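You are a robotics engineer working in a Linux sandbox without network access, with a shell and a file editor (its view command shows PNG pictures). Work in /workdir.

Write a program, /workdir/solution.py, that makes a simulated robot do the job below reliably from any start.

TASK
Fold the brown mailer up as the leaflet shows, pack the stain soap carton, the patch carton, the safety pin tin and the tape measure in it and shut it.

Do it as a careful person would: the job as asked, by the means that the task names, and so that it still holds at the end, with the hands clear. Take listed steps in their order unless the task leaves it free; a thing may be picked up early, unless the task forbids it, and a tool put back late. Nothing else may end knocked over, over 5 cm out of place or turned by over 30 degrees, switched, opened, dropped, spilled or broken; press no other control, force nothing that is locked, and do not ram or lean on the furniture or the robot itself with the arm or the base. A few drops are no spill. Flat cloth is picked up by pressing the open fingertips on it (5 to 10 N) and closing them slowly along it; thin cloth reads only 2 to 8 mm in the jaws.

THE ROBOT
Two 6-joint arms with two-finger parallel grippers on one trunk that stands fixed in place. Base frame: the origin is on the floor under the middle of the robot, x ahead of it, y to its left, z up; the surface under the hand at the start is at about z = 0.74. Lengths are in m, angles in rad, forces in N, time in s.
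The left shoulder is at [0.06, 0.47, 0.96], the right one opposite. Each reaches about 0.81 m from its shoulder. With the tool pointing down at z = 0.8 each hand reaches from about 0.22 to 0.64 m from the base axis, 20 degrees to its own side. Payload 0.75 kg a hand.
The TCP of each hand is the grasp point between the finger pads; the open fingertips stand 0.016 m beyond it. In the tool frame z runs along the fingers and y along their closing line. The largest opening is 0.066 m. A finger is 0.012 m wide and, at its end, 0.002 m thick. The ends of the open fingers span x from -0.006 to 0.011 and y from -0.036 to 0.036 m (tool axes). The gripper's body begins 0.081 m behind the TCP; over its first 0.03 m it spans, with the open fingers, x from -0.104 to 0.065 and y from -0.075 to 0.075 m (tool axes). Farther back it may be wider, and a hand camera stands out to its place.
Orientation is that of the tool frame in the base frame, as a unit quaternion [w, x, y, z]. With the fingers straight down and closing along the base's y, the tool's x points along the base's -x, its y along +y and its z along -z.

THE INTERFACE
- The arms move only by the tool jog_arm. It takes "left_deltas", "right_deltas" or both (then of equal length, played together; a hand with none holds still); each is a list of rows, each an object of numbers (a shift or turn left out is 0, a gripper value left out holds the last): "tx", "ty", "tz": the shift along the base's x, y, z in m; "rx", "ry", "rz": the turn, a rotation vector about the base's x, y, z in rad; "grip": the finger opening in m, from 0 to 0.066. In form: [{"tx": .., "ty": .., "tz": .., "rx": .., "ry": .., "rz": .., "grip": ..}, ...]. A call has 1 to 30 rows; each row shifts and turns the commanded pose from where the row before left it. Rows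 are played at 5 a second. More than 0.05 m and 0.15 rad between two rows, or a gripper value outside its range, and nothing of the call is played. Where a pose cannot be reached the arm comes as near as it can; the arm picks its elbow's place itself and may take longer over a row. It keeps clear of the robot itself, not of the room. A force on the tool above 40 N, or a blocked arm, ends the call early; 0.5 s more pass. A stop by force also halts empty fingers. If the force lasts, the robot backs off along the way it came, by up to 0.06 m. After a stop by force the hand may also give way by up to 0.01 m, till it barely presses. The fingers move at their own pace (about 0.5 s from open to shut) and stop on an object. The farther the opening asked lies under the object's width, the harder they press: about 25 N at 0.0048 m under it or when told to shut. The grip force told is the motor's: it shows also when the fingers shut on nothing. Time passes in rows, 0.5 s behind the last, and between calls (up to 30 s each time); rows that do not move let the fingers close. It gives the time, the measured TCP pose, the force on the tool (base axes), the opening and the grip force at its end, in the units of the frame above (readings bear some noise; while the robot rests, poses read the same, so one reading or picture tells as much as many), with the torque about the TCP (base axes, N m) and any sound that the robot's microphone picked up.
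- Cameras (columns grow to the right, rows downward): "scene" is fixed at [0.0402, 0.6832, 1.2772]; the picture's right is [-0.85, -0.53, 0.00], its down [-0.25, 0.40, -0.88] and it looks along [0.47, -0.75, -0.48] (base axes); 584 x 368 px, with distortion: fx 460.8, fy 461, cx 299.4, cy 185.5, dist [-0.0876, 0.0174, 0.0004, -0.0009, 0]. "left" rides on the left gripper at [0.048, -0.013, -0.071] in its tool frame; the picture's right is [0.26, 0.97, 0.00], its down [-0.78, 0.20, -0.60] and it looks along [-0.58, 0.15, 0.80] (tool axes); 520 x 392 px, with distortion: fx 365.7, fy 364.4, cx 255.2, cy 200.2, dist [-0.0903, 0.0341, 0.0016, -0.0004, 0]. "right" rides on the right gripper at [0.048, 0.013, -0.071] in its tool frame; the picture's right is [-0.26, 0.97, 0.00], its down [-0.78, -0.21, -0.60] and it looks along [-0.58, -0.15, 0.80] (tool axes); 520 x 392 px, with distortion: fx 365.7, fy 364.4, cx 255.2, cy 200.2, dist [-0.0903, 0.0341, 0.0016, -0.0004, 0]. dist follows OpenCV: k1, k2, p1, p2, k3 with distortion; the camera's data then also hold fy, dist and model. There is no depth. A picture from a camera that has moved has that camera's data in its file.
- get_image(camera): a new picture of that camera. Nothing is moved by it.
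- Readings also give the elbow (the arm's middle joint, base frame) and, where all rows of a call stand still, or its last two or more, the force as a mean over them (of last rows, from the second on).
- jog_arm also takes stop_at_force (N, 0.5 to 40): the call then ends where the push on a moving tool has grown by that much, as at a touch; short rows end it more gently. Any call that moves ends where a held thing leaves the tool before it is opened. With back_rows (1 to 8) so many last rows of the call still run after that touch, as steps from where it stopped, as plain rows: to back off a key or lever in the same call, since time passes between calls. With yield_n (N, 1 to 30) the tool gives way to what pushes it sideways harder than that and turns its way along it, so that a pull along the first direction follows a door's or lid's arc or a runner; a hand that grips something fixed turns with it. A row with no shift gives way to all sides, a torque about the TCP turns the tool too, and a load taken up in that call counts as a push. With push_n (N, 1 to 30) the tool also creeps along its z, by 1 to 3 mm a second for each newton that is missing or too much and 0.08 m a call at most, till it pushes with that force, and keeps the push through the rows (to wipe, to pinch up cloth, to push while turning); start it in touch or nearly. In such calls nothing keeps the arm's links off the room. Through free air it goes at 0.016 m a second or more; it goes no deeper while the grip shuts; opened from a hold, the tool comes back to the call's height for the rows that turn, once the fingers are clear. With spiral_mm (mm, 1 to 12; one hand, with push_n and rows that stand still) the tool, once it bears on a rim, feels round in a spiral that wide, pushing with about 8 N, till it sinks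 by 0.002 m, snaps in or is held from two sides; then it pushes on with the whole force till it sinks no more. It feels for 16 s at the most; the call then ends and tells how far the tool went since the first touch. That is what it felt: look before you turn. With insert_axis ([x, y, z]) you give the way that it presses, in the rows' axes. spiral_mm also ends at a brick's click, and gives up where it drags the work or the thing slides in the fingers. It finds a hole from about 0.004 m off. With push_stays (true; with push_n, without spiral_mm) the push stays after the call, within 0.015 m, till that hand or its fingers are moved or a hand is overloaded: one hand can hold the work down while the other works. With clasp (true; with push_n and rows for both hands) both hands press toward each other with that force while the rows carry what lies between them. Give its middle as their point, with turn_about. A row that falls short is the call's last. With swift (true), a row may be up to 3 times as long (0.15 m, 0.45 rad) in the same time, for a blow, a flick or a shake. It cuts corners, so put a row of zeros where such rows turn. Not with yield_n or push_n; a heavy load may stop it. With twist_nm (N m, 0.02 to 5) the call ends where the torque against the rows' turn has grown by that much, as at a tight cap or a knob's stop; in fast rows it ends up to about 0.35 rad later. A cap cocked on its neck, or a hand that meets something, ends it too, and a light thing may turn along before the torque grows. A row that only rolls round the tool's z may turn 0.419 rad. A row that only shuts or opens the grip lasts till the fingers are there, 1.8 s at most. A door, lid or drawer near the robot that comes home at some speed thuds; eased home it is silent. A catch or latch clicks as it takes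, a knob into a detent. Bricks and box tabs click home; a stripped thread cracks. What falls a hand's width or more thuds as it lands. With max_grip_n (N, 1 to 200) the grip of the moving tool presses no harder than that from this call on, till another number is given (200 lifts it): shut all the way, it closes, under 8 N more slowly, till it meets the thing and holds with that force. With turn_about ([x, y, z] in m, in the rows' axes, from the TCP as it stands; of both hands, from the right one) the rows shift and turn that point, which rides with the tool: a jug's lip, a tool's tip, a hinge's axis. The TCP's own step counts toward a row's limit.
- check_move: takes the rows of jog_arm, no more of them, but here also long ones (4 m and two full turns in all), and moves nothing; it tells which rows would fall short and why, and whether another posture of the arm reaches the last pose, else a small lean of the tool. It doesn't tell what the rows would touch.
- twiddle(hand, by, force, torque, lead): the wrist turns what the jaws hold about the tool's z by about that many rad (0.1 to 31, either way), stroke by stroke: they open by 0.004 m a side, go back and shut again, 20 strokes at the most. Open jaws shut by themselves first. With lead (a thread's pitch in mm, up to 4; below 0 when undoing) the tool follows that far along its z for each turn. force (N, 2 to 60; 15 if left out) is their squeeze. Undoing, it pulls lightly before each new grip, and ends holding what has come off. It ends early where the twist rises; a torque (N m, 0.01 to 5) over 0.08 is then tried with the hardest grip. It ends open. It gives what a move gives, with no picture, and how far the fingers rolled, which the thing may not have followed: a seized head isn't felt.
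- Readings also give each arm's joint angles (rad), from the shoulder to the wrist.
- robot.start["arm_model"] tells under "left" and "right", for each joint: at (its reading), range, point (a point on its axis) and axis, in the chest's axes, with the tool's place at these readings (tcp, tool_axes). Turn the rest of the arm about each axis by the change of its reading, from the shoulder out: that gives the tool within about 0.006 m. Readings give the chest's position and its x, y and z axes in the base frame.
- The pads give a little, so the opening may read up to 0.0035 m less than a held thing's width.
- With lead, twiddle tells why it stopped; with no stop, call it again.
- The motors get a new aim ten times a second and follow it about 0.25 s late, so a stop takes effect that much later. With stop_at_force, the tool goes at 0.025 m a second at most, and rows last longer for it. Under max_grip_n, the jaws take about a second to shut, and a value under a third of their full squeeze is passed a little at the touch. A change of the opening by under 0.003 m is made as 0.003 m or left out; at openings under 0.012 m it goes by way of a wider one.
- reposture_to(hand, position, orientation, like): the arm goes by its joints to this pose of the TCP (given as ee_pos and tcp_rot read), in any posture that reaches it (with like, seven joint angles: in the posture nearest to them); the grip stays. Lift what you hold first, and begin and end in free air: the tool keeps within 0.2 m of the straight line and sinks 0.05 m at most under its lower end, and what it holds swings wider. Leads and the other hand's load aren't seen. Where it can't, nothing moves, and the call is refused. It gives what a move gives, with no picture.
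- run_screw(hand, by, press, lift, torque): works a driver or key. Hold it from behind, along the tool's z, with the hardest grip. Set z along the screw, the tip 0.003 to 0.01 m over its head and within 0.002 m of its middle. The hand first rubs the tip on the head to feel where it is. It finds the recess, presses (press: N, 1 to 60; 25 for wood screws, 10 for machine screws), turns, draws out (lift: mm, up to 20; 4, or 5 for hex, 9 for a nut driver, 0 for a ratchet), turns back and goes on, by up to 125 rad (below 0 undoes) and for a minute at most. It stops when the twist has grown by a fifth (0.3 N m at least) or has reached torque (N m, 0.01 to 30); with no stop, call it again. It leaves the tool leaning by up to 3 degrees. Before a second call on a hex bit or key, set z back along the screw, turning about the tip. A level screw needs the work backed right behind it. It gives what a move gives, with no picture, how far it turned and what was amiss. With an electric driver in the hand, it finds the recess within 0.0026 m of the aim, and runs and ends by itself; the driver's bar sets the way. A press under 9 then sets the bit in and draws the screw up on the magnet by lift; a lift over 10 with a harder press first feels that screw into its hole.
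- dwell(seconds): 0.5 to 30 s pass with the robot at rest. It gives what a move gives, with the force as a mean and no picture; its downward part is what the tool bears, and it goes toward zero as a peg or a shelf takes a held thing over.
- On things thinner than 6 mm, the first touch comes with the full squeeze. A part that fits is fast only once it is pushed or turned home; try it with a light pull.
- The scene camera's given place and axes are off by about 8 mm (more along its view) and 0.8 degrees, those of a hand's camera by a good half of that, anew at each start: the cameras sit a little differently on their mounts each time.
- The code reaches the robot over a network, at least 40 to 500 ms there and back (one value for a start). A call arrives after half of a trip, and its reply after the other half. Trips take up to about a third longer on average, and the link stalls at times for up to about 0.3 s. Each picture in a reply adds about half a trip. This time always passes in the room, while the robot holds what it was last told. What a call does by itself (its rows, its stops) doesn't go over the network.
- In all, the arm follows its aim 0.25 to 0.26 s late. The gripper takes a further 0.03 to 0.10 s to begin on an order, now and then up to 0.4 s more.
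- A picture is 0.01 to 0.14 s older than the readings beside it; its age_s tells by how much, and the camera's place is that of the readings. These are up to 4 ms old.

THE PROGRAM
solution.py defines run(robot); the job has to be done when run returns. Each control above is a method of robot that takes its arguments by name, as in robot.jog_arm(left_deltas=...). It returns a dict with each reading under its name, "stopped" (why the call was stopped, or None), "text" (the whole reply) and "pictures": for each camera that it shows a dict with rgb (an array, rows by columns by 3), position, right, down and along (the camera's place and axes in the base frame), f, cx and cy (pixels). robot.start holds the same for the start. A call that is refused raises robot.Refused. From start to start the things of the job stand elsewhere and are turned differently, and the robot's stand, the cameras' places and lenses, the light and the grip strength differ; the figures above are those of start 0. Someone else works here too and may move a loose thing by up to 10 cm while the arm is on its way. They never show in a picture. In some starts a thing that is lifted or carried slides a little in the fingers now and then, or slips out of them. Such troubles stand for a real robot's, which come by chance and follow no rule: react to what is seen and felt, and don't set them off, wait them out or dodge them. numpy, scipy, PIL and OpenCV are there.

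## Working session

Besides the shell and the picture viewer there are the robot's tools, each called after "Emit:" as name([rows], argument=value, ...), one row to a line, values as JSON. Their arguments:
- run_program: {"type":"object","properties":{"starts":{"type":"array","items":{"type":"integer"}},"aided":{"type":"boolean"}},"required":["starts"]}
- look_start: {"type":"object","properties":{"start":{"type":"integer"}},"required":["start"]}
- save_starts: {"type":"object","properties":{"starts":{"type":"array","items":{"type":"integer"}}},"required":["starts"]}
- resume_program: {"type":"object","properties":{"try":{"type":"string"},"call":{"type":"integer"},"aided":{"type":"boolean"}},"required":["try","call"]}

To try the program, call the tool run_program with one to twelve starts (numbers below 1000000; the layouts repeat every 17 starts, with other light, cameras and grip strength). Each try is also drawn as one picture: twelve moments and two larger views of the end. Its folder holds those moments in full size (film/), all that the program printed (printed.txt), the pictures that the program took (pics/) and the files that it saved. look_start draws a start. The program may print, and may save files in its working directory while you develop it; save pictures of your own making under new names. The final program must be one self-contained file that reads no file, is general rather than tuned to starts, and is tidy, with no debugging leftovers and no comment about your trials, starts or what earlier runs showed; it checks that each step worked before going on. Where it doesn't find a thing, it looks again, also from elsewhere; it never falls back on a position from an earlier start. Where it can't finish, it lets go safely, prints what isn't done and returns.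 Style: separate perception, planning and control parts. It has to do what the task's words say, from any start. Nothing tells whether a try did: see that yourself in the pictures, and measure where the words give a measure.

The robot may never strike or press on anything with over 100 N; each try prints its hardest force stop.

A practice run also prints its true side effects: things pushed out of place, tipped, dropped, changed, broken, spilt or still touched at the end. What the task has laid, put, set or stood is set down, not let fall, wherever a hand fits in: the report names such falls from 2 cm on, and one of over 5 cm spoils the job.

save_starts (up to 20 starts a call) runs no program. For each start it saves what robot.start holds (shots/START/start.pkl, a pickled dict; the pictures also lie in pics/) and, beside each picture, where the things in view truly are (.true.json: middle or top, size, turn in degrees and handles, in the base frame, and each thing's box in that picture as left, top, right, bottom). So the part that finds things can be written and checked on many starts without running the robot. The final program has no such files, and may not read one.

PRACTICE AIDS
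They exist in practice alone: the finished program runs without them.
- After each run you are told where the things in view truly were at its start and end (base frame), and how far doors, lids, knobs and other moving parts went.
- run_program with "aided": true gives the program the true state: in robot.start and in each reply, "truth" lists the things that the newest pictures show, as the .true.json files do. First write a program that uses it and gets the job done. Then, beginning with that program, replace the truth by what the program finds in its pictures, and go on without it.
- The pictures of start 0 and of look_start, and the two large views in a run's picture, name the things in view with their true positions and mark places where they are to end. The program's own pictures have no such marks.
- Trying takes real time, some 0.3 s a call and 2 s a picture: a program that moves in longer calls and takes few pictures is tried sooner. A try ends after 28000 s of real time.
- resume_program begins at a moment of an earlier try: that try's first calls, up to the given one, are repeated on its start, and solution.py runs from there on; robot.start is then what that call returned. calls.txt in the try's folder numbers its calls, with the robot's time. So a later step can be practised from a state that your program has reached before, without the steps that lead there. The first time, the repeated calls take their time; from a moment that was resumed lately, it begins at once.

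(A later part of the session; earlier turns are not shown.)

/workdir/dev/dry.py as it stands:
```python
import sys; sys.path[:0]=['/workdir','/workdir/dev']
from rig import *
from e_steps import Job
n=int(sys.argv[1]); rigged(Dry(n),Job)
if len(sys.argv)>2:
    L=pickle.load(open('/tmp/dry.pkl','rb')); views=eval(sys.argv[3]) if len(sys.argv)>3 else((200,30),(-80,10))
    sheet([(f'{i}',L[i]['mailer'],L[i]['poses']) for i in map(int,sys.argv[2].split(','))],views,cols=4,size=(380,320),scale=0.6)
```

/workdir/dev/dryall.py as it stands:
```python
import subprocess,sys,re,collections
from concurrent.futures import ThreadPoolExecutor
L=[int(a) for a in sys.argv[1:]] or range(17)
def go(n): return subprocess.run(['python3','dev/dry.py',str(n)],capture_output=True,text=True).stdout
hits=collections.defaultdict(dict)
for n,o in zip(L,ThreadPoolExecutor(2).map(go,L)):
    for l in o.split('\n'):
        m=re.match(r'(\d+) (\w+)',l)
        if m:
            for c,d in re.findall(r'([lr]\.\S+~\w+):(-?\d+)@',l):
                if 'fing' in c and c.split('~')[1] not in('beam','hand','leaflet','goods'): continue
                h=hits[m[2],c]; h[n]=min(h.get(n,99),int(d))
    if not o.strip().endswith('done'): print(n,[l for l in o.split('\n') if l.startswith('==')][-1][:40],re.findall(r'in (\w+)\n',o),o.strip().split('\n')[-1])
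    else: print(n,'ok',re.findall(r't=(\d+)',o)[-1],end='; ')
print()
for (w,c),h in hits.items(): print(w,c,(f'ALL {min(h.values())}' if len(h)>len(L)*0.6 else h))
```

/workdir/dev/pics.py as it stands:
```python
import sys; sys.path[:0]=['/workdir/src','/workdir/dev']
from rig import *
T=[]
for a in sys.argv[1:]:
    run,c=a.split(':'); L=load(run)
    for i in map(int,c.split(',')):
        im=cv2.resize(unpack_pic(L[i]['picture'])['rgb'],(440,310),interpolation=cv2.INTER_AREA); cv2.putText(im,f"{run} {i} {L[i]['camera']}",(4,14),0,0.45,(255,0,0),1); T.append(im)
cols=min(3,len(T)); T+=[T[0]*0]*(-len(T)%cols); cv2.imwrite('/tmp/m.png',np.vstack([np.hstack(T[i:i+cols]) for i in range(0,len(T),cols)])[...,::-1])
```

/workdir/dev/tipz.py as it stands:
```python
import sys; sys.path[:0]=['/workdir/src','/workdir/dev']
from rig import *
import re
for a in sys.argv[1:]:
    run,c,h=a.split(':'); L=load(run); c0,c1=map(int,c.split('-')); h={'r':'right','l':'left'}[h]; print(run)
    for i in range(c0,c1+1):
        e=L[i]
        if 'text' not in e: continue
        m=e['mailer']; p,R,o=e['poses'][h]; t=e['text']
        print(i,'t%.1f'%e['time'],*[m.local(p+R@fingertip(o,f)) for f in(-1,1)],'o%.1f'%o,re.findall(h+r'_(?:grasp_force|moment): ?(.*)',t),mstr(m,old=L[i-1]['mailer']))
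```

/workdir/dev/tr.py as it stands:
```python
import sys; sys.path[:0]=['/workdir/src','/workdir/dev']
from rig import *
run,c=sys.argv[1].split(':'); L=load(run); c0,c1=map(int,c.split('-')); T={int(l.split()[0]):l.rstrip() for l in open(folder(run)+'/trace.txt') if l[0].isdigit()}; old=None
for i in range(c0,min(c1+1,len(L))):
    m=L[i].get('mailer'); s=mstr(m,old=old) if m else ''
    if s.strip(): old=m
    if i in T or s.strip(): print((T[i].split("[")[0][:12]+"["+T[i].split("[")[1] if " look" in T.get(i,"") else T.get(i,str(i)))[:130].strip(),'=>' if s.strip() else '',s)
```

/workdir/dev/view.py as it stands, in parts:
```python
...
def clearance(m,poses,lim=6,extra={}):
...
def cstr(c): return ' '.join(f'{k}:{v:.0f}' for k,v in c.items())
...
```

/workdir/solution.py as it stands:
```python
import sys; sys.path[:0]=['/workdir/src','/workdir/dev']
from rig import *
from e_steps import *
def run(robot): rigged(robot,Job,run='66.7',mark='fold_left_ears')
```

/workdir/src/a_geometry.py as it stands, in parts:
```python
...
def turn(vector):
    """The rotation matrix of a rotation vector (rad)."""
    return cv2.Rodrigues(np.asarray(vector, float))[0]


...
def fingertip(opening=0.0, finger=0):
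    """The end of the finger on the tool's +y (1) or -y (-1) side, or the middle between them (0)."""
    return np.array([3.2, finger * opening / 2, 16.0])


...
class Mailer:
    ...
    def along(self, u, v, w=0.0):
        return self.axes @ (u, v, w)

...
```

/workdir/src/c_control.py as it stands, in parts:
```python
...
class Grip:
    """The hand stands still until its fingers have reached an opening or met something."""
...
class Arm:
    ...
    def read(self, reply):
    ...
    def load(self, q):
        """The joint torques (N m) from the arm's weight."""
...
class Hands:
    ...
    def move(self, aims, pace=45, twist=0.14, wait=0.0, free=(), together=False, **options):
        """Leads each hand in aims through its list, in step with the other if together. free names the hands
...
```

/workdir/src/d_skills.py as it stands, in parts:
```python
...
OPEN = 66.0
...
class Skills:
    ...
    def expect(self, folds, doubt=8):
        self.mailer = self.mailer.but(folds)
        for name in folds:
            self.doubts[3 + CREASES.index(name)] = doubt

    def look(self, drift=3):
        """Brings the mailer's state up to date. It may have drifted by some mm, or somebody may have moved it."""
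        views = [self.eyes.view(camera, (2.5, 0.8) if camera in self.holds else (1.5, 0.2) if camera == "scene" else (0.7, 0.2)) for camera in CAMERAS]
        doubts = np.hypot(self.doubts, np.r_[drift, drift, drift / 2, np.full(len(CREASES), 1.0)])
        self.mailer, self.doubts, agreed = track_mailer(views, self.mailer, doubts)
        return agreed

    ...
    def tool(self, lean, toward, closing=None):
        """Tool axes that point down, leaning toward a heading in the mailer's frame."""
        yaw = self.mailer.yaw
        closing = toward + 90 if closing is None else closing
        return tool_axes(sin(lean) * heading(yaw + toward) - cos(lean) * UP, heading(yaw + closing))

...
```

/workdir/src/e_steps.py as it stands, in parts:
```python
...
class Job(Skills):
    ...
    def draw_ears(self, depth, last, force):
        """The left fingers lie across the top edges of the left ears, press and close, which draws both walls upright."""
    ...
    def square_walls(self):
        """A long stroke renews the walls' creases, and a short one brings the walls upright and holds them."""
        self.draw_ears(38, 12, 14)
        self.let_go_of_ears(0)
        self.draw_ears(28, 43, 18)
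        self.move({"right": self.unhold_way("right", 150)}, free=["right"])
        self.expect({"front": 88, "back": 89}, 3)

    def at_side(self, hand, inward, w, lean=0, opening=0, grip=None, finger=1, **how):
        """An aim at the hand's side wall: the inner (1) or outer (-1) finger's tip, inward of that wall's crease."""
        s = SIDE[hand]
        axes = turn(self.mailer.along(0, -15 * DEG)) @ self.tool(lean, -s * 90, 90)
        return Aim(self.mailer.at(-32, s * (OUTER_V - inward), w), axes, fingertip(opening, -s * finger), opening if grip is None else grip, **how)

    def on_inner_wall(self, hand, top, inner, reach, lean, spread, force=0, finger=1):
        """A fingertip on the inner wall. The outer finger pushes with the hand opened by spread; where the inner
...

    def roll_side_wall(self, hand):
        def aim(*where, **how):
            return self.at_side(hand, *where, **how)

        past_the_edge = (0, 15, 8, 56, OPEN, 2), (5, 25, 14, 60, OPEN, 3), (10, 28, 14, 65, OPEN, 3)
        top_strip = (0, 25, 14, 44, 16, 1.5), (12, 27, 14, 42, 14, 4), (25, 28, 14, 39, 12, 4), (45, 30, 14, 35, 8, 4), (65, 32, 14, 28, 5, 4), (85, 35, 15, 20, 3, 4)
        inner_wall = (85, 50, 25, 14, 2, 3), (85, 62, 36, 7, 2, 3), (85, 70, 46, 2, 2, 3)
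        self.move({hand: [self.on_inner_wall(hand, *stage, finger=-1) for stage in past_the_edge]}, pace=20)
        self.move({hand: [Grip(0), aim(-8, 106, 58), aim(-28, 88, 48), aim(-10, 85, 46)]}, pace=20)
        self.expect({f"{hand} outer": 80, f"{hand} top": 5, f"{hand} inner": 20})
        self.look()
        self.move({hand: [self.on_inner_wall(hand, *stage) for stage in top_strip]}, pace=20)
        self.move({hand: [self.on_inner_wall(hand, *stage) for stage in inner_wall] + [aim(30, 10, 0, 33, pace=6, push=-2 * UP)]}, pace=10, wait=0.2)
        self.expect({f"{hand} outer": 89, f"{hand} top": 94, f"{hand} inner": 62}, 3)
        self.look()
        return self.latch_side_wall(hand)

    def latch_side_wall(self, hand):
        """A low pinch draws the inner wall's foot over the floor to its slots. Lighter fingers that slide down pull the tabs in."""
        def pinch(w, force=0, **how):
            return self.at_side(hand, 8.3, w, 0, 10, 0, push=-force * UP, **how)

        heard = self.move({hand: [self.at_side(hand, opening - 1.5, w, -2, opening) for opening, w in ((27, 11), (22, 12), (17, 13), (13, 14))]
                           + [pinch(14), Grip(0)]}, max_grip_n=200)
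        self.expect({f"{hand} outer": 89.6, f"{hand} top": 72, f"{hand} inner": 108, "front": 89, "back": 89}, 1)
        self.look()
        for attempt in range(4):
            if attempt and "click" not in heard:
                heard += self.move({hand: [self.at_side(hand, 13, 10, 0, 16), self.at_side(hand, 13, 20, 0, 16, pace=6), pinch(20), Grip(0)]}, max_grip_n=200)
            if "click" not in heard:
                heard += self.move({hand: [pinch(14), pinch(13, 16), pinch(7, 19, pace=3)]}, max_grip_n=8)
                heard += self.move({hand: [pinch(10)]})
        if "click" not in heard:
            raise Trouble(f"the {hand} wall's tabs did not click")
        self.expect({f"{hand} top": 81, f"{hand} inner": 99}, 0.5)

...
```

Emit:
resume_program(try="066_start7", call=174, aided=true)

```text
start 7: the program ran to its end; ended at 317 s after 36 calls; force stops 1, the hardest at 44 N; side effects: kit mailer right side is still touched; kit mailer right inner is still touched; kit mailer front is still touched; kit mailer left front ear is still touched; kit mailer left back ear is still touched; picture: runs/068_start7/film.png
truly, at the start (base frame, m): brown mailer middle [0.248, -0.262, 0.741], turned -92.0 degrees; stain soap carton middle [0.253, 0.182, 0.757], turned 0.0 degrees; brown mailer inside top [0.252, -0.263, 0.743], turned -92.0 degrees; patch carton middle [0.375, 0.098, 0.756], turned 0.0 degrees; safety pin tin middle [0.253, 0.098, 0.757], turned -90.0 degrees; tape measure middle [0.377, 0.182, 0.756], turned 0.0 degrees; goods board middle [0.315, 0.14, 0.744], turned -90.0 degrees; brown mailer left inner wall middle [0.255, -0.058, 0.741], turned to 0.0 degrees (shut 90.0, open 0.0); brown mailer back wall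 middle [0.346, -0.266, 0.741], turned to -0.0 degrees (shut 90.0, open 0.0); brown mailer left back ear middle [0.349, -0.136, 0.741], turned to 0.0 degrees (shut 90.0, open 0.0); brown mailer left lid wing middle [0.448, -0.154, 0.741], turned to 0.0 degrees (shut 90.0, open 0.0); brown mailer lid middle [0.442, -0.269, 0.741], turned to 0.0 degrees (shut 90.0, open 0.0); brown mailer left wall top middle [0.254, -0.093, 0.741], turned to 0.0 degrees (shut 90.0, open 0.0); brown mailer left outer wall middle [0.253, -0.127, 0.741], turned to 0.0 degrees (shut 90.0, open 0.0); brown mailer tuck flap middle [0.535, -0.273, 0.741], turned to -0.0 degrees (shut 90.0, open 0.0); brown mailer right back ear middle [0.34, -0.396, 0.741], turned to 0.0 degrees (shut 90.0, open 0.0)
truly, at the end (base frame, m): brown mailer middle [0.388, -0.188, 0.742], turned -85.0 degrees; stain soap carton middle [0.253, 0.182, 0.757], turned 0.0 degrees; patch carton middle [0.375, 0.098, 0.756], turned 0.0 degrees; safety pin tin middle [0.253, 0.098, 0.757], turned -90.0 degrees; tape measure middle [0.377, 0.182, 0.756], turned 0.0 degrees; brown mailer right front ear middle [0.36, -0.291, 0.771], turned to 89.6 degrees (shut 90.0, open 0.0); brown mailer right outer wall middle [0.396, -0.291, 0.773], turned to 90.0 degrees (shut 90.0, open 0.0); brown mailer right inner wall middle [0.396, -0.285, 0.776], turned to 111.4 degrees (shut 90.0, open 0.0); brown mailer right wall top middle [0.396, -0.288, 0.806], turned to 68.6 degrees (shut 90.0, open 0.0); brown mailer left back ear middle [0.415, -0.084, 0.771], turned to 85.6 degrees (shut 90.0, open 0.0); brown mailer left front ear middle [0.344, -0.09, 0.771], turned to 87.5 degrees (shut 90.0, open 0.0); brown mailer right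 back ear middle [0.432, -0.285, 0.771], turned to 89.6 degrees (shut 90.0, open 0.0); brown mailer left outer wall middle [0.377, -0.054, 0.742], turned to 0.8 degrees (shut 90.0, open 0.0); brown mailer left lid wing middle [0.44, -0.068, 0.871], turned to -1.1 degrees (shut 90.0, open 0.0); brown mailer front wall middle [0.322, -0.194, 0.773], turned to 91.3 degrees (shut 90.0, open 0.0); brown mailer left wall top middle [0.374, -0.019, 0.742], turned to -0.1 degrees (shut 90.0, open 0.0)
truly, parts that move: brown mailer left inner wall turns from 90 (shut) to 0 (open) degrees: 0 at the start, 0 to 17.3 on the way, 17.3 at the end; brown mailer back wall turns from 90 (shut) to 0 (open) degrees: -0 at the start, -0 to 91.1 on the way, 91.1 at the end; brown mailer left back ear turns from 90 (shut) to 0 (open) degrees: 0 at the start, 0 to 90.4 on the way, 85.6 at the end; brown mailer left lid wing turns from 90 (shut) to 0 (open) degrees: 0 at the start, -10.3 to 0.9 on the way, -1.1 at the end; brown mailer lid turns from 90 (shut) to 0 (open) degrees: 0 at the start, 0 to 1.8 on the way, 1.8 at the end; brown mailer left wall top turns from 90 (shut) to 0 (open) degrees: 0 at the start, -0.1 to 0 on the way, -0.1 at the end; brown mailer left outer wall turns from 90 (shut) to 0 (open) degrees: 0 at the start, 0 to 1.5 on the way, 0.8 at the end; brown mailer tuck flap turns from 90 (shut) to 0 (open) degrees: -0 at the start, -0 to 0.1 on the way, 0.1 at the end
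call 210  ~~~~~~~~~~~~^^^^^^^^^^^^^^^^^
  File "/workdir/src/c_control.py", line 199, in move
    raise Trouble(reply["stopped"])
c_control.Trouble: stopped in row 6 (right hand): the force on the tool passed its limit at 44 N (the readings are from after the stop); the commanded pose is now the measured one
```

```bash
cd /workdir && python dev/tr.py 68.7:175-211 | cut -c1-190; python dev/tipz.py 68.7:197-210:r | cut -c1-150
```

```text
175 draw_ears L -5,57,79 e-5,-3,1 F-3,4,2 o66 => @392,-193,4.4 F=65 B=67 L=2 lfe=87 lbe=89 li=17 rfe=86 rbe=87 ro=45 ri=16
176 draw_ears L 1,62,53 e1,2,1 F-3,6,17 o11 => F=86 B=89 L=-1 lfe=85 lbe=88 lw=-10
177 let_go_of_e L 0,53,95 e0,-1,1 F2,-6,-4 o12 => F=76 B=79 L=2 lfe=87 lbe=89 lw=-1
178 draw_ears L 3,70,80 e3,-0,1 F-2,2,2 o66  
179 draw_ears L 4,74,57 e4,4,-3 F-1,4,20 o41 => F=90 B=90 L=3 lfe=83 lbe=87
180 square_wall R -12,-38,153 e2,0,0 F1,1,-2 o36 => L=0
181 raise_side_ R -55,-209,119 e1,-1,2 F3,-1,-2 o66 => L=2 ro=42
184   look @[476 0.90] d-0,2,0.1 dlbe=-6 drt=4 dri=-3  
185 raise_side_ R -38,-134,53 e1,-1,1 F1,-1,2 o66  
186 raise_side_ R -39,-87,83 e-1,-0,-0 F-1,-2,1 o66 => rfe=90 rbe=90 ro=90 rt=-2 ri=14
189   look @[315 0.90] dlbe=-3 drt=4  
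190 roll_side_w R -40,-84,111 e-0,-3,-1 F-2,-3,3 o66 => rt=7 ri=25
191 roll_side_w R -32,-115,85 e0,-2,0 F2,-1,-3 o0 => ro=80 rt=3 ri=23
194   look @[299 0.88] dlbe=-3 dro=4 dri=-5  
195 roll_side_w R -32,-96,56 e-1,-1,1 F-1,0,2 o28 => ro=87 rt=79 ri=40
196 roll_side_w R -30,-90,13 e2,-1,3 F-3,-4,8 o32 g2 => ro=89 rt=98 ri=60
199   look @[334 0.89] dlbe=-3 drt=-4  
200 latch_side_ R -30,-101,15 e2,-1,1 F3,2,-2 o8 => @391,-192,4.2 L=2 lfe=86 ro=90 rt=69 ri=111
203   look @[304 0.90] d-2,-0,-0.0 dlbe=-4 drt=3 dri=-3  
204 latch_side_ R -29,-101,13 e3,-1,6 F-2,-2,33 o9 g8  
205 latch_side_ R -30,-101,14 e2,-1,4 F4,1,-2 o9 g9  
206 latch_side_ R -33,-99,20 e-1,1,0 F5,4,-6 o8 => @389,-190,3.9 tilt1 lfe=90 lbe=90
207 latch_side_ R -32,-100,14 e-0,-0,7 F-6,-1,38 o9 g9 => @389,-191,3.7 lfe=87 lbe=86
208 latch_side_ R -32,-100,14 e-0,-0,4 F-0,2,4 o9 g9  
209 latch_side_ R -34,-99,19 e-2,1,-1 F3,4,-5 o8 => @389,-190,4.1 tilt1 lfe=89
210 latch_side_ R -32,-99,15 e-0,1,8 F-3,-2,8 o9 g8  stopped in row 6 (right hand): the force on the tool passed its limit at 44 N => lfe=88 lbe=86
68.7
200 t304.2 [ -29.9 -105.2   15.3] [-30.  -97.2  15.3] o8.0 ['[-0.09, -0.18, -0.14]', '32.9'] @391,-192,4.2 L=2 lfe=86 ro=90 rt=69 ri=111
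204 t306.6 [ -30.5 -105.7   13.1] [-30.4 -97.   13.2] o8.7 ['[0.83, 1.42, 0.24]', '8.3'] 
205 t308.0 [ -30.8 -105.9   13.5] [-30.8 -97.2  13.6] o8.7 ['[0.02, 0.13, -0.22]', '9.1'] 
206 t309.7 [ -32.6 -105.7   20. ] [-32.7 -97.4  20. ] o8.3 ['[-0.26, 0.22, -0.13]', '32.8'] @389,-190,3.9 tilt1 L=3 lfe=90 lbe=90
207 t311.5 [ -31.9 -105.9   13.9] [-31.9 -97.2  14. ] o8.7 ['[0.45, 1.24, 0.01]', '8.6'] @389,-191,3.7 lfe=87 lbe=86
208 t312.9 [ -32.1 -106.1   14.1] [-32.1 -97.1  14.2] o9.0 ['[0.01, 0.22, -0.23]', '8.7'] 
209 t314.5 [ -33.8 -105.4   19.3] [-33.8 -97.4  19.3] o8.0 ['[-0.12, 0.25, -0.2]', '32.6'] tilt1 lfe=89
210 t316.6 [ -32.5 -105.6   15.2] [-32.5 -96.9  15.2] o8.7 ['[0.38, 0.53, 0.25]', '8.3'] lfe=88 lbe=86
```

```bash
cd /workdir && cat > /tmp/t.py <<'EOF'
import sys; sys.path[:0]=['/workdir/src','/workdir/dev']
from rig import *
for run,cs in(('68.7',(196,200,204,207,210)),('63.3',(197,201,235))):
    L=load(run)
    for i in cs:
        m=L[i]['mailer']
        if run=='68.7': m=m.but({'front':91.3,'back':91.1})
        c=clearance(m,{h:p for h,p in L[i]['poses'].items() if h==('left' if i==235 else 'right')},12)
        print(run,i,'F=%.0f'%m.folds['front'],cstr({k:v for k,v in c.items() if k.split('~')[1] in('F','B','L','rw','lw','beam')}))
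EOF
python /tmp/t.py
```

```text
68.7 196 F=91 r.fing-1~F:10 r.fing+1~F:1 r.d405~L:11 r.d405~rw:11
68.7 200 F=91 r.fing-1~F:9 r.fing+1~F:2 r.d405~L:10 r.d405~rw:10
68.7 204 F=91 r.fing-1~F:9 r.fing+1~F:0 r.d405~L:12 r.d405~rw:12
68.7 207 F=91 r.fing-1~F:9 r.fing+1~F:-1
68.7 210 F=91 r.fing-1~F:8 r.fing+1~F:-1
63.3 197 F=87 r.fing-1~F:8 r.fing+1~F:3
63.3 201 F=87 r.fing-1~F:8 r.fing+1~F:3 r.d405~L:12 r.d405~rw:11
63.3 235 F=87 l.fing-1~F:3 l.fing+1~F:8 l.d405~lw:11
```

```bash
cd /workdir && python - <<'EOF'
p='src/e_steps.py'; s=open(p).read()
def rep(a,b):
    global s
    assert s.count(a)==1,(s.count(a),a)
    s=s.replace(a,b)
rep('''    def at_side(self, hand, inward, w, lean=0, opening=0, grip=None, finger=1, **how):
        """An aim at the hand's side wall: the inner (1) or outer (-1) finger's tip, inward of that wall's crease."""
        s = SIDE[hand]
        axes = turn(self.mailer.along(0, -15 * DEG)) @ self.tool(lean, -s * 90, 90)
        return Aim(self.mailer.at(-32, s * (OUTER_V - inward), w),''','''    def at_side(self, hand, inward, w, lean=0, opening=0, grip=None, finger=1, **how):
        """An aim at the hand's side wall: the inner (1) or outer (-1) finger's tip, inward of that wall's crease.
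        The hand leans away from the lid, and the inner finger keeps off the front wall."""
        s, (u, slant) = SIDE[hand], (-22, 19) if finger == 1 else (-32, 15)
        axes = turn(self.mailer.along(0, -slant * DEG)) @ self.tool(lean, -s * 90, 90)
        return Aim(self.mailer.at(u, s * (OUTER_V - inward), w),''')
open(p,'w').write(s)
EOF
python dev/dryall.py | cut -c1-200 | grep -v "pry_once\|fold_ears\|tuck_in"
```

```text
0 ok 81; 1 ok 81; 2 ok 81; 3 ok 81; 4 ok 81; 5 ok 81; 6 ok 81; 7 ok 81; 8 ok 81; 9 ok 81; 10 ok 81; 11 ok 81; 12 ok 81; 13 ok 81; 14 ok 81; 15 ok 81; 16 ok 81; 
overfold_fr l.rail~lw ALL 4
raise_side_ l.rail~lw ALL 3
raise_side_ r.cam~ri ALL 2
roll_side_w l.rail~lw ALL 3
roll_side_w r.cam~ri ALL -2
roll_side_w r.rail~ri ALL -12
roll_side_w r.body~ri ALL -27
roll_side_w r.d405~ri ALL -3
latch_side_ l.rail~lw ALL 3
let_go_of_e l.rail~lw ALL -4
roll_side_w l.cam~li ALL -2
roll_side_w l.rail~li ALL -12
roll_side_w l.body~li ALL -27
roll_side_w l.d405~li ALL -3
slide_to r.d405~rw ALL 0
take l.d405~beam ALL 8
raise_lid l.rail~beam {10: 8}
slide_to l.rail~li {10: -11}
slide_to l.body~li {10: -10}
slide_to l.cam~li {10: -2}
```

Emit:
resume_program(try="066_start7", call=174, aided=true)

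```text
start 7: the program ran to its end; ended at 323 s after 40 calls; force stops 0; side effects: kit mailer right side is still touched; kit mailer right inner is still touched; kit mailer front is still touched; kit mailer left front ear is still touched; picture: runs/069_start7/film.png
truly, at the start (base frame, m): brown mailer middle [0.248, -0.262, 0.741], turned -92.0 degrees; stain soap carton middle [0.253, 0.182, 0.757], turned 0.0 degrees; brown mailer inside top [0.252, -0.263, 0.743], turned -92.0 degrees; patch carton middle [0.375, 0.098, 0.756], turned 0.0 degrees; safety pin tin middle [0.253, 0.098, 0.757], turned -90.0 degrees; tape measure middle [0.377, 0.182, 0.756], turned 0.0 degrees; goods board middle [0.315, 0.14, 0.744], turned -90.0 degrees; brown mailer left inner wall middle [0.255, -0.058, 0.741], turned to 0.0 degrees (shut 90.0, open 0.0); brown mailer back wall middle [0.346, -0.266, 0.741], turned to -0.0 degrees (shut 90.0, open 0.0); brown mailer left back ear middle [0.349, -0.136, 0.741], turned to 0.0 degrees (shut 90.0, open 0.0); brown mailer left lid wing middle [0.448, -0.154, 0.741], turned to 0.0 degrees (shut 90.0, open 0.0); brown mailer lid middle [0.442, -0.269, 0.741], turned to 0.0 degrees (shut 90.0, open 0.0); brown mailer left wall top middle [0.254, -0.093, 0.741], turned to 0.0 degrees (shut 90.0, open 0.0); brown mailer left outer wall middle [0.253, -0.127, 0.741], turned to 0.0 degrees (shut 90.0, open 0.0); brown mailer tuck flap middle [0.535, -0.273, 0.741], turned to -0.0 degrees (shut 90.0, open 0.0); brown mailer right back ear middle [0.34, -0.396, 0.741], turned to 0.0 degrees (shut 90.0, open 0.0)
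truly, at the end (base frame, m): brown mailer middle [0.385, -0.187, 0.743], turned -86.0 degrees; stain soap carton middle [0.253, 0.182, 0.757], turned 0.0 degrees; patch carton middle [0.375, 0.098, 0.756], turned 0.0 degrees; safety pin tin middle [0.253, 0.098, 0.757], turned -90.0 degrees; tape measure middle [0.377, 0.182, 0.756], turned 0.0 degrees; brown mailer right front ear middle [0.356, -0.288, 0.774], turned to 89.8 degrees (shut 90.0, open 0.0); brown mailer right outer wall middle [0.392, -0.289, 0.776], turned to 90.3 degrees (shut 90.0, open 0.0); brown mailer right inner wall middle [0.391, -0.283, 0.78], turned to 116.8 degrees (shut 90.0, open 0.0); brown mailer right wall top middle [0.391, -0.285, 0.809], turned to 63.0 degrees (shut 90.0, open 0.0); brown mailer left back ear middle [0.416, -0.078, 0.772], turned to 77.7 degrees (shut 90.0, open 0.0); brown mailer left front ear middle [0.343, -0.09, 0.771], turned to 91.4 degrees (shut 90.0, open 0.0); brown mailer right back ear middle [0.428, -0.284, 0.775], turned to 89.8 degrees (shut 90.0, open 0.0); brown mailer left outer wall middle [0.377, -0.052, 0.742], turned to 0.9 degrees (shut 90.0, open 0.0); brown mailer left lid wing middle [0.441, -0.065, 0.871], turned to -1.1 degrees (shut 90.0, open 0.0); brown mailer back wall middle [0.451, -0.182, 0.775], turned to 90.3 degrees (shut 90.0, open 0.0); brown mailer front wall middle [0.32, -0.19, 0.774], turned to 91.4 degrees (shut 90.0, open 0.0)
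truly, parts that move: brown mailer left inner wall turns from 90 (shut) to 0 (open) degrees: 0 at the start, 0 to 17.3 on the way, 17.3 at the end; brown mailer back wall turns from 90 (shut) to 0 (open) degrees: -0 at the start, -0 to 90.6 on the way, 90.3 at the end; brown mailer left back ear turns from 90 (shut) to 0 (open) degrees: 0 at the start, 0 to 88.9 on the way, 77.7 at the end; brown mailer left lid wing turns from 90 (shut) to 0 (open) degrees: 0 at the start, -10.3 to 0.9 on the way, -1.1 at the end; brown mailer lid turns from 90 (shut) to 0 (open) degrees: 0 at the start, 0 to 1.8 on the way, 1.8 at the end; brown mailer left wall top turns from 90 (shut) to 0 (open) degrees: 0 at the start, -0.1 to 0 on the way, -0.1 at the end; brown mailer left outer wall turns from 90 (shut) to 0 (open) degrees: 0 at the start, 0 to 1.5 on the way, 0.9 at the end; brown mailer tuck flap turns from 90 (shut) to 0 (open) degrees: -0 at the start, -0 to 0.1 on the way, 0.1 at the end
call 214  r/src/e_steps.py", line 243, in roll_side_wall
    return self.latch_side_wall(hand)
           ~~~~~~~~~~~~~~~~~~~~^^^^^^
  File "/workdir/src/e_steps.py", line 261, in latch_side_wall
    raise Trouble(f"the {hand} wall's tabs did not click")
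c_control.Trouble: the right wall's tabs did not click
```

```bash
cd /workdir && python dev/tr.py 69.7:186-215 | cut -c1-170; python dev/pics.py 69.7:192,194,197,199 68.7:194,199
```

```text
186 raise_side_ R -39,-87,83 e-1,0,-0 F-1,-2,1 o66 => @392,-193,4.6 F=91 B=90 L=2 lfe=83 lbe=88 li=17 lw=-1 rfe=90 rbe=90 ro=90 rt=-2 ri=14
189   look l[312 0.88] dlbe=-3 drt=4  
190 roll_side_w R -39,-84,112 e0,-3,-1 F-2,-2,3 o66 => ro=90 rt=7 ri=24
191 roll_side_w R -22,-115,85 e0,-1,0 F2,-1,-2 o0 => ro=80 rt=3 ri=23
194   look @[299 0.91] dlbe=-3 dri=-3  
195 roll_side_w R -20,-95,58 e0,1,3 F-3,0,5 o27 g2 => ro=90 rt=67 ri=46
196 roll_side_w R -22,-90,10 e0,0,0 F-2,-0,3 o34 => ro=89 rt=72 ri=86
199   look @[327 0.90] d-2,-1,-0.1 dlbe=-3 drt=21 dri=-24  
200 latch_side_ R -22,-98,15 e0,1,1 F3,4,-5 o8 => @390,-191,4.1 tilt1 lfe=88 rt=68 ri=112
201 => tilt1 
202 => tilt1 
203   look @[307 0.88] dlfe=-4 dlbe=-4 drt=4 dri=-4 => tilt1 
204 latch_side_ R -23,-102,10 e-1,-2,3 F-8,-4,29 o8 => @389,-191,3.4 lfe=87 lbe=85
205 latch_side_ R -23,-102,10 e-1,-2,0 F-1,-1,-2 o8  
206 latch_side_ R -23,-100,20 e-1,0,-0 F4,4,-5 o8 => @389,-189,3.6 tilt2 L=2 lfe=92 lbe=86 rt=66 ri=114
207 latch_side_ R -23,-100,8 e-0,-0,1 F3,3,18 o9 g9 => lfe=89 lbe=83
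208 latch_side_ R -24,-100,10 e-2,-0,-0 F2,4,-4 o9 g9 => @388,-190,3.2 lbe=82
209 latch_side_ R -24,-99,18 e-2,1,-2 F1,3,-8 o8 => @388,-188,3.4 tilt2 lfe=93 rt=64 ri=116
210 latch_side_ R -23,-99,8 e-1,1,1 F4,4,16 o9 g10 => @388,-189,3.4 lfe=90 lbe=80
211 latch_side_ R -25,-100,9 e-3,0,-1 F1,4,-4 o9 g9 => @387,-189,3.0 
212 latch_side_ R -23,-98,19 e-1,2,-1 F3,4,-6 o8 => @387,-188,3.2 tilt1 lfe=93 rt=63 ri=117
213 latch_side_ R -25,-99,5 e-3,1,-2 F4,5,11 o9 g10 => @387,-189,3.2 lfe=90 lbe=78
214 latch_side_ R -25,-99,8 e-3,1,-2 F1,4,-5 o9 g9 => tilt1 lfe=91
```

View /tmp/m.png

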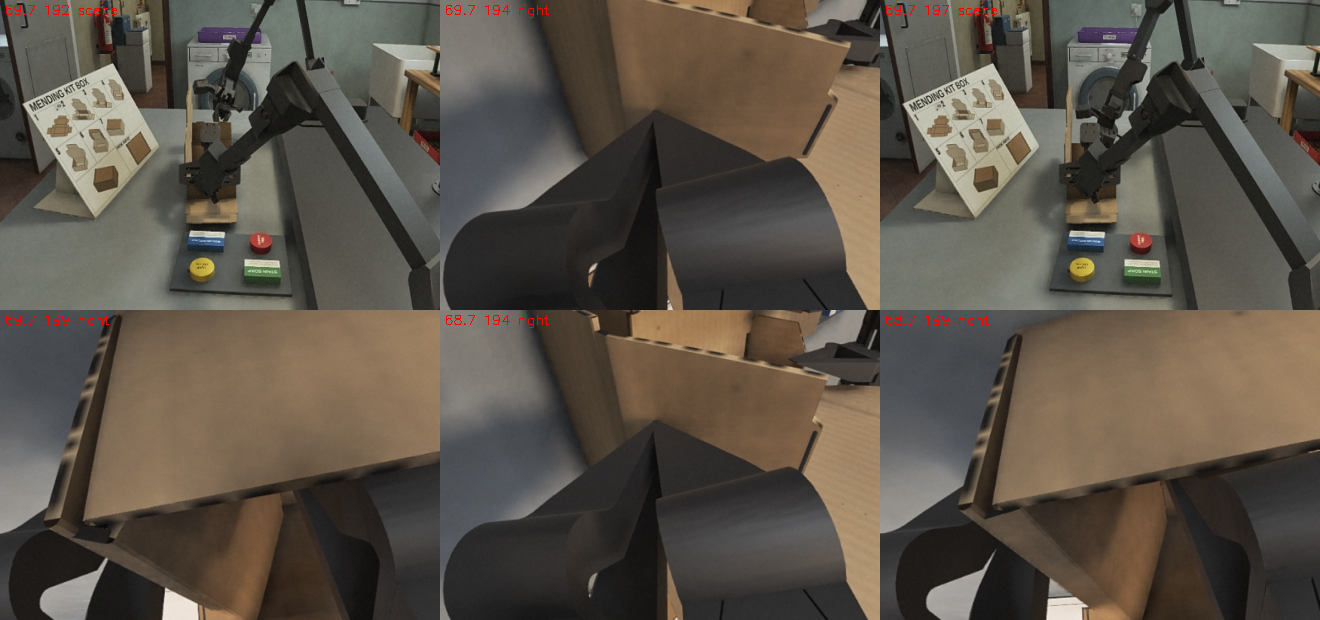

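```bash
cd /workdir && python - <<'EOF'
p='src/e_steps.py'; s=open(p).read()
def rep(a,b):
    global s
    assert s.count(a)==1,(s.count(a),a)
    s=s.replace(a,b)
rep("self.draw_ears(28, 43, 18)","self.draw_ears(28, 47, 14)")
a=s.index('    def roll_side_wall(self, hand):'); b=s.index('    def latch_side_wall')
s=s[:a]+'''    def fold_wall_top(self, hand):
        """The closed fingers, with their underside nearly level, wipe the flap over and press the wall's top strip flat."""
        s = SIDE[hand]

        def flat(inward, w, push=0, press=0):
            return Aim(self.mailer.at(-20, s * (OUTER_V - inward), w), self.tool(60, -s * 75, 90 + s * 15), fingertip(), push=self.mailer.along(0, -s * push, -press))
        past_the_edge = (0, 15, 8, 56, OPEN, 2), (5, 25, 14, 60, OPEN, 3), (10, 28, 14, 65, OPEN, 3)
        self.move({hand: [self.on_inner_wall(hand, *stage, finger=-1) for stage in past_the_edge]}, pace=20)
        self.move({hand: [Grip(0), self.at_side(hand, -8, 106, 58), flat(-28, 90), flat(-12, 85)]}, pace=20)
        self.expect({f"{hand} outer": 80, f"{hand} top": 4, f"{hand} inner": 20})
        self.look()
        self.move({hand: [flat(4, 84, 2), flat(14, 80, 4, 2), flat(20, 74, 3, 5), flat(23, 68, 2, 8), flat(24, 64.5, 0, 22)]}, pace=8, wait=1.5)
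        self.move({hand: [flat(24, 66), flat(20, 85), self.at_side(hand, 10, 100, 35, 34)]}, pace=15)

    def roll_side_wall(self, hand):
        """The inner finger turns the inner wall down, while the outer one stays outside the wall."""
        self.fold_wall_top(hand)
        top_strip = (45, 30, 14, 35, 8, 1), (65, 32, 14, 28, 5, 3), (85, 35, 15, 20, 3, 4)
        inner_wall = (85, 50, 25, 14, 2, 3), (85, 62, 36, 7, 2, 3), (85, 70, 46, 2, 2, 3)
        self.move({hand: [self.on_inner_wall(hand, *stage) for stage in top_strip]}, pace=15)
        self.move({hand: [self.on_inner_wall(hand, *stage) for stage in inner_wall] + [self.at_side(hand, 30, 10, 0, 33, pace=6, push=-2 * UP)]}, pace=10, wait=0.2)
        self.expect({f"{hand} outer": 89, f"{hand} top": 94, f"{hand} inner": 62}, 3)
        self.look()
        self.latch_side_wall(hand)

'''+s[b:]
open(p,'w').write(s)
EOF
python dev/dryall.py | cut -c1-200 | grep -v "pry_once\|fold_ears\|tuck_in\|raise_\|slide_to"
```

```text
0 ok 81; 1 ok 81; 2 ok 81; 3 ok 81; 4 ok 81; 5 ok 81; 6 ok 81; 7 ok 81; 8 ok 81; 9 ok 81; 10 ok 81; 11 ok 81; 12 ok 81; 13 ok 81; 14 ok 81; 15 ok 81; 16 ok 81; 
overfold_fr l.rail~lw ALL 4
fold_wall_t l.rail~lw ALL 3
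roll_side_w l.rail~lw ALL 3
roll_side_w r.cam~ri ALL -2
roll_side_w r.rail~ri ALL -12
roll_side_w r.body~ri ALL -27
roll_side_w r.d405~ri ALL -3
latch_side_ l.rail~lw ALL 3
let_go_of_e l.rail~lw ALL -4
roll_side_w l.cam~li ALL -2
roll_side_w l.rail~li ALL -12
roll_side_w l.body~li ALL -27
roll_side_w l.d405~li ALL -3
take l.d405~beam ALL 8
```

Emit:
resume_program(try="066_start7", call=174, aided=true)

```text
start 7: the program ran to its end; ended at 308 s after 24 calls; force stops 1, the hardest at 50 N; side effects: kit mailer right inner is still touched; kit mailer left front ear is still touched; kit mailer left dust is still touched; picture: runs/070_start7/film.png
truly, at the start (base frame, m): brown mailer middle [0.248, -0.262, 0.741], turned -92.0 degrees; stain soap carton middle [0.253, 0.182, 0.757], turned 0.0 degrees; brown mailer inside top [0.252, -0.263, 0.743], turned -92.0 degrees; patch carton middle [0.375, 0.098, 0.756], turned 0.0 degrees; safety pin tin middle [0.253, 0.098, 0.757], turned -90.0 degrees; tape measure middle [0.377, 0.182, 0.756], turned 0.0 degrees; goods board middle [0.315, 0.14, 0.744], turned -90.0 degrees; brown mailer left inner wall middle [0.255, -0.058, 0.741], turned to 0.0 degrees (shut 90.0, open 0.0); brown mailer back wall middle [0.346, -0.266, 0.741], turned to -0.0 degrees (shut 90.0, open 0.0); brown mailer left back ear middle [0.349, -0.136, 0.741], turned to 0.0 degrees (shut 90.0, open 0.0); brown mailer left lid wing middle [0.448, -0.154, 0.741], turned to 0.0 degrees (shut 90.0, open 0.0); brown mailer lid middle [0.442, -0.269, 0.741], turned to 0.0 degrees (shut 90.0, open 0.0); brown mailer left wall top middle [0.254, -0.093, 0.741], turned to 0.0 degrees (shut 90.0, open 0.0); brown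 mailer left outer wall middle [0.253, -0.127, 0.741], turned to 0.0 degrees (shut 90.0, open 0.0); brown mailer tuck flap middle [0.535, -0.273, 0.741], turned to -0.0 degrees (shut 90.0, open 0.0); brown mailer right back ear middle [0.34, -0.396, 0.741], turned to 0.0 degrees (shut 90.0, open 0.0)
truly, at the end (base frame, m): brown mailer middle [0.394, -0.186, 0.741], turned -83.0 degrees; stain soap carton middle [0.253, 0.182, 0.757], turned 0.0 degrees; brown mailer inside top [0.398, -0.185, 0.743], turned -83.0 degrees; patch carton middle [0.375, 0.098, 0.756], turned 0.0 degrees; safety pin tin middle [0.253, 0.098, 0.757], turned -90.0 degrees; tape measure middle [0.377, 0.182, 0.756], turned 0.0 degrees; brown mailer right inner wall middle [0.409, -0.298, 0.8], turned to 23.3 degrees (shut 90.0, open 0.0); brown mailer left back ear middle [0.419, -0.081, 0.773], turned to 88.6 degrees (shut 90.0, open 0.0); brown mailer right front ear middle [0.371, -0.291, 0.772], turned to 87.5 degrees (shut 90.0, open 0.0); brown mailer right wall top middle [0.413, -0.33, 0.788], turned to 94.1 degrees (shut 90.0, open 0.0); brown mailer left front ear middle [0.345, -0.09, 0.772], turned to 87.3 degrees (shut 90.0, open 0.0); brown mailer right outer wall middle [0.41, -0.311, 0.764], turned to 44.7 degrees (shut 90.0, open 0.0); brown mailer right back ear middle [0.444, -0.281, 0.773], turned to 89.2 degrees (shut 90.0, open 0.0); brown mailer left outer wall middle [0.377, -0.052, 0.742], turned to 0.7 degrees (shut 90.0, open 0.0); brown mailer left lid wing middle [0.447, -0.062, 0.871], turned to -1.1 degrees (shut 90.0, open 0.0); brown mailer right lid wing middle [0.476, -0.292, 0.871], turned to 0.3 degrees (shut 90.0, open 0.0)
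truly, parts that move: brown mailer left inner wall turns from 90 (shut) to 0 (open) degrees: 0 at the start, 0 to 17.3 on the way, 17.3 at the end; brown mailer back wall turns from 90 (shut) to 0 (open) degrees: -0 at the start, -0 to 88.7 on the way, 87.4 at the end; brown mailer left back ear turns from 90 (shut) to 0 (open) degrees: 0 at the start, 0 to 89.5 on the way, 88.6 at the end; brown mailer left lid wing turns from 90 (shut) to 0 (open) degrees: 0 at the start, -10.2 to 0.9 on the way, -1.1 at the end; brown mailer lid turns from 90 (shut) to 0 (open) degrees: 0 at the start, 0 to 2.8 on the way, 1.8 at the end; brown mailer left wall top turns from 90 (shut) to 0 (open) degrees: 0 at the start, -0.1 to 0 on the way, -0.1 at the end; brown mailer left outer wall turns from 90 (shut) to 0 (open) degrees: 0 at the start, 0 to 0.8 on the way, 0.7 at the end; brown mailer tuck flap turns from 90 (shut) to 0 (open) degrees: -0 at the start, -0 to 0.4 on the way, 0.4 at the end
call 198  ~~~~~~~~~~~~^^^^^^^^^^^^^^^^^
  File "/workdir/src/c_control.py", line 199, in move
    raise Trouble(reply["stopped"])
c_control.Trouble: stopped in row 4 (right hand): the force on the tool passed its limit at 50 N (the readings are from after the stop); the commanded pose is now the measured one
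```

```bash
cd /workdir && python dev/tr.py 70.7:179-198 | cut -c1-190; python dev/view.py 70.7 195,196,197,198 "((180,5),)" 1.4
```

```text
179 draw_ears L 3,74,59 e3,3,-3 F-1,3,15 o46 => @392,-193,4.5 F=88 B=87 L=3 lfe=84 lbe=88 li=17 lw=-1 rfe=86 rbe=87 ro=45 ri=16
180 square_wall R -14,-39,154 e0,-0,1 F2,1,-2 o36  
181 raise_side_ R -55,-208,118 e1,-0,1 F2,-1,-2 o66 => L=2 lbe=89
184   look @[477 0.88] d1,3,0.2 dF=3 dlbe=-5 drfe=3 drbe=3 drt=4  
185 raise_side_ R -39,-132,54 e-1,-0,1 F-1,-0,2 o66  
186 raise_side_ R -39,-88,84 e-0,-1,0 F-3,-2,2 o66 => rfe=90 rbe=90 ro=90 rt=-3 ri=12
189   look @[309 0.90] dF=3 dlbe=-3 drt=3  
190 fold_wall_t R -40,-84,111 e0,-3,-1 F-3,-2,3 o66 => ro=90 rt=7 ri=26
191 fold_wall_t R -18,-117,86 e2,-2,1 F1,-1,2 o0 => rfe=89 rbe=89 ro=78 rt=3 ri=23
194   look r[286 0.89] dro=4 dri=-3  
195 fold_wall_t R -19,-83,63 e1,-4,-1 F-3,-2,27 o0 => rfe=90 rbe=90 ro=90 rt=98 ri=20
196 fold_wall_t R -18,-109,91 e1,-2,1 F2,-1,-2 o34 => rfe=87 rbe=87 ro=51 rt=58 ri=22
197 roll_side_w R -14,-103,66 e6,-7,11 F-13,-9,23 o27 => rbe=88 ro=45 rt=95 ri=23
198 roll_side_w L 5,71,57 e4,3,-5 F-1,2,2 o46 | R -4,-98,66 e17,-12,55 F-1,-1,4 o32  stopped in row 4 (right hand): the force on t => @396,-188,6.8 lfe=87 rfe=88
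195 l.fing-1~lfe:-3 l.fing+1~lbe:-4 l.rail~lw:4 r.fing-1~rfe:2 r.fing-1~ro:-2 r.fing-1~rt:-2 r.fing+1~rt:4 r.fing-1~ri:-2 r.fing+1~ri:3
196 l.fing-1~lfe:-3 l.fing+1~lbe:-3 l.rail~lw:3 r.fing-1~ri:-0 r.fing+1~ri:1
197 l.fing-1~lfe:-3 l.fing+1~lbe:-3 l.rail~lw:3 r.fing-1~ri:-0 r.fing+1~ri:0
198 l.fing-1~lfe:-3 l.fing+1~lbe:-3 l.rail~lw:0 r.fing-1~ri:-0 r.fing+1~ri:-0
```

View /tmp/m.png

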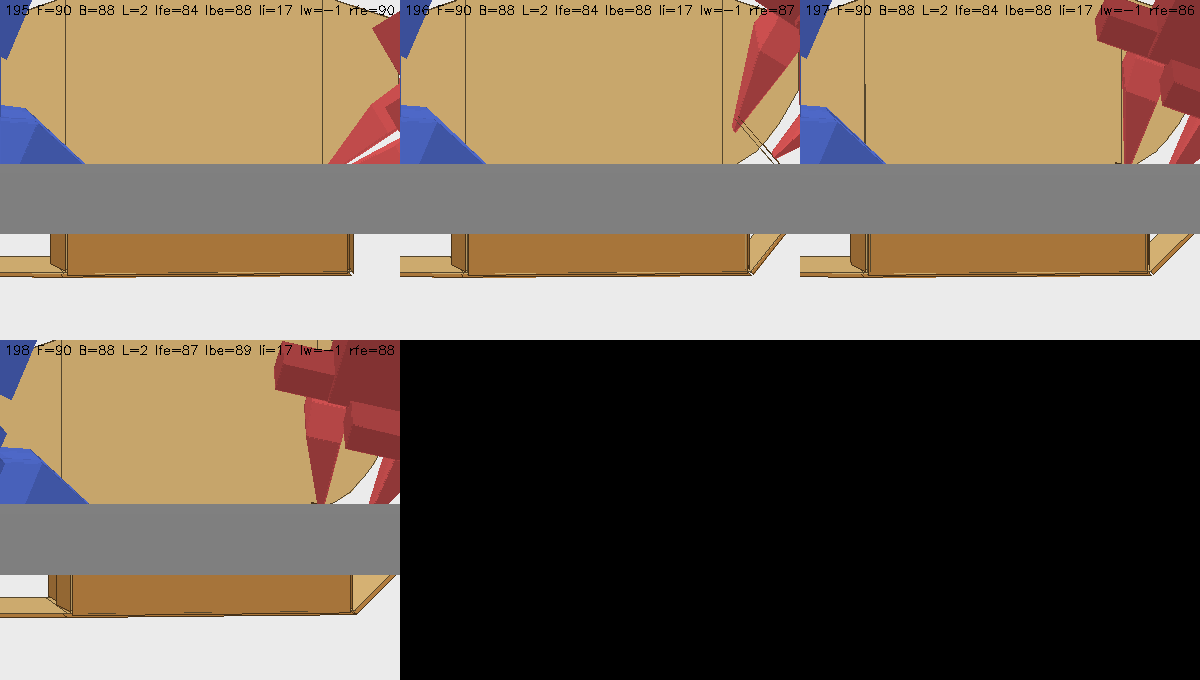

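```bash
cd /workdir && python - <<'EOF'
p='src/e_steps.py'; s=open(p).read()
a=s.index('    def fold_wall_top(self, hand):'); b=s.index('    def latch_side_wall')
s=s[:a]+'''    def roll_side_wall(self, hand):
        """The inner finger's pad presses the wall's top strip flat and its tip turns the inner wall down, while
        the outer finger stays behind the wall."""
        def aim(*where, **how):
            return self.at_side(hand, *where, **how)

        past_the_edge = (0, 15, 8, 56, OPEN, 2), (5, 25, 14, 60, OPEN, 3), (10, 28, 14, 65, OPEN, 3)
        top_strip = (0, 25, 14, 48, 16, 1.5), (12, 27, 14, 50, 14, 4), (25, 28, 13, 53, 12, 4), (45, 30, 12, 56, 8, 5), (65, 30, 11, 58, 5, 6)
        inner_wall = (85, 38, 15, 40, 3, 4), (85, 50, 25, 18, 2, 3), (85, 62, 36, 7, 2, 3), (85, 70, 46, 2, 2, 3)
        self.move({hand: [self.on_inner_wall(hand, *stage, finger=-1) for stage in past_the_edge]}, pace=20)
        self.move({hand: [Grip(0), aim(-8, 106, 58), aim(-28, 88, 48), aim(-10, 85, 48)]}, pace=20)
        self.expect({f"{hand} outer": 80, f"{hand} top": 4, f"{hand} inner": 20})
        self.look()
        self.move({hand: [self.on_inner_wall(hand, *stage) for stage in top_strip] + [aim(17, 63, 58, 42, push=-10 * UP), aim(17, 60, 58, 42, push=-20 * UP)]},
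                  pace=20, wait=1)
        self.move({hand: [self.on_inner_wall(hand, *stage) for stage in inner_wall] + [aim(30, 10, 0, 33, pace=6, push=-2 * UP)]}, pace=10, twist=0.1, wait=0.2)
        self.expect({f"{hand} outer": 89, f"{hand} top": 94, f"{hand} inner": 62}, 3)
        self.look()
        self.latch_side_wall(hand)

'''+s[b:]
open(p,'w').write(s)
EOF
python dev/dryall.py | cut -c1-200 | grep -v "pry_once\|fold_ears\|tuck_in\|raise_\|slide_to\|rail~lw"
```

```text
0 ok 81; 1 ok 81; 2 ok 81; 3 ok 81; 4 ok 81; 5 ok 81; 6 ok 81; 7 ok 81; 8 ok 81; 9 ok 81; 10 ok 81; 11 ok 81; 12 ok 81; 13 ok 81; 14 ok 81; 15 ok 81; 16 ok 81; 
roll_side_w r.cam~ri ALL -2
roll_side_w r.rail~ri ALL -12
roll_side_w r.body~ri ALL -27
roll_side_w r.d405~ri ALL -3
roll_side_w l.cam~li ALL -2
roll_side_w l.rail~li ALL -12
roll_side_w l.body~li ALL -27
roll_side_w l.d405~li ALL -3
take l.d405~beam ALL 8
roll_side_w l.rail~goods {7: 3}
```

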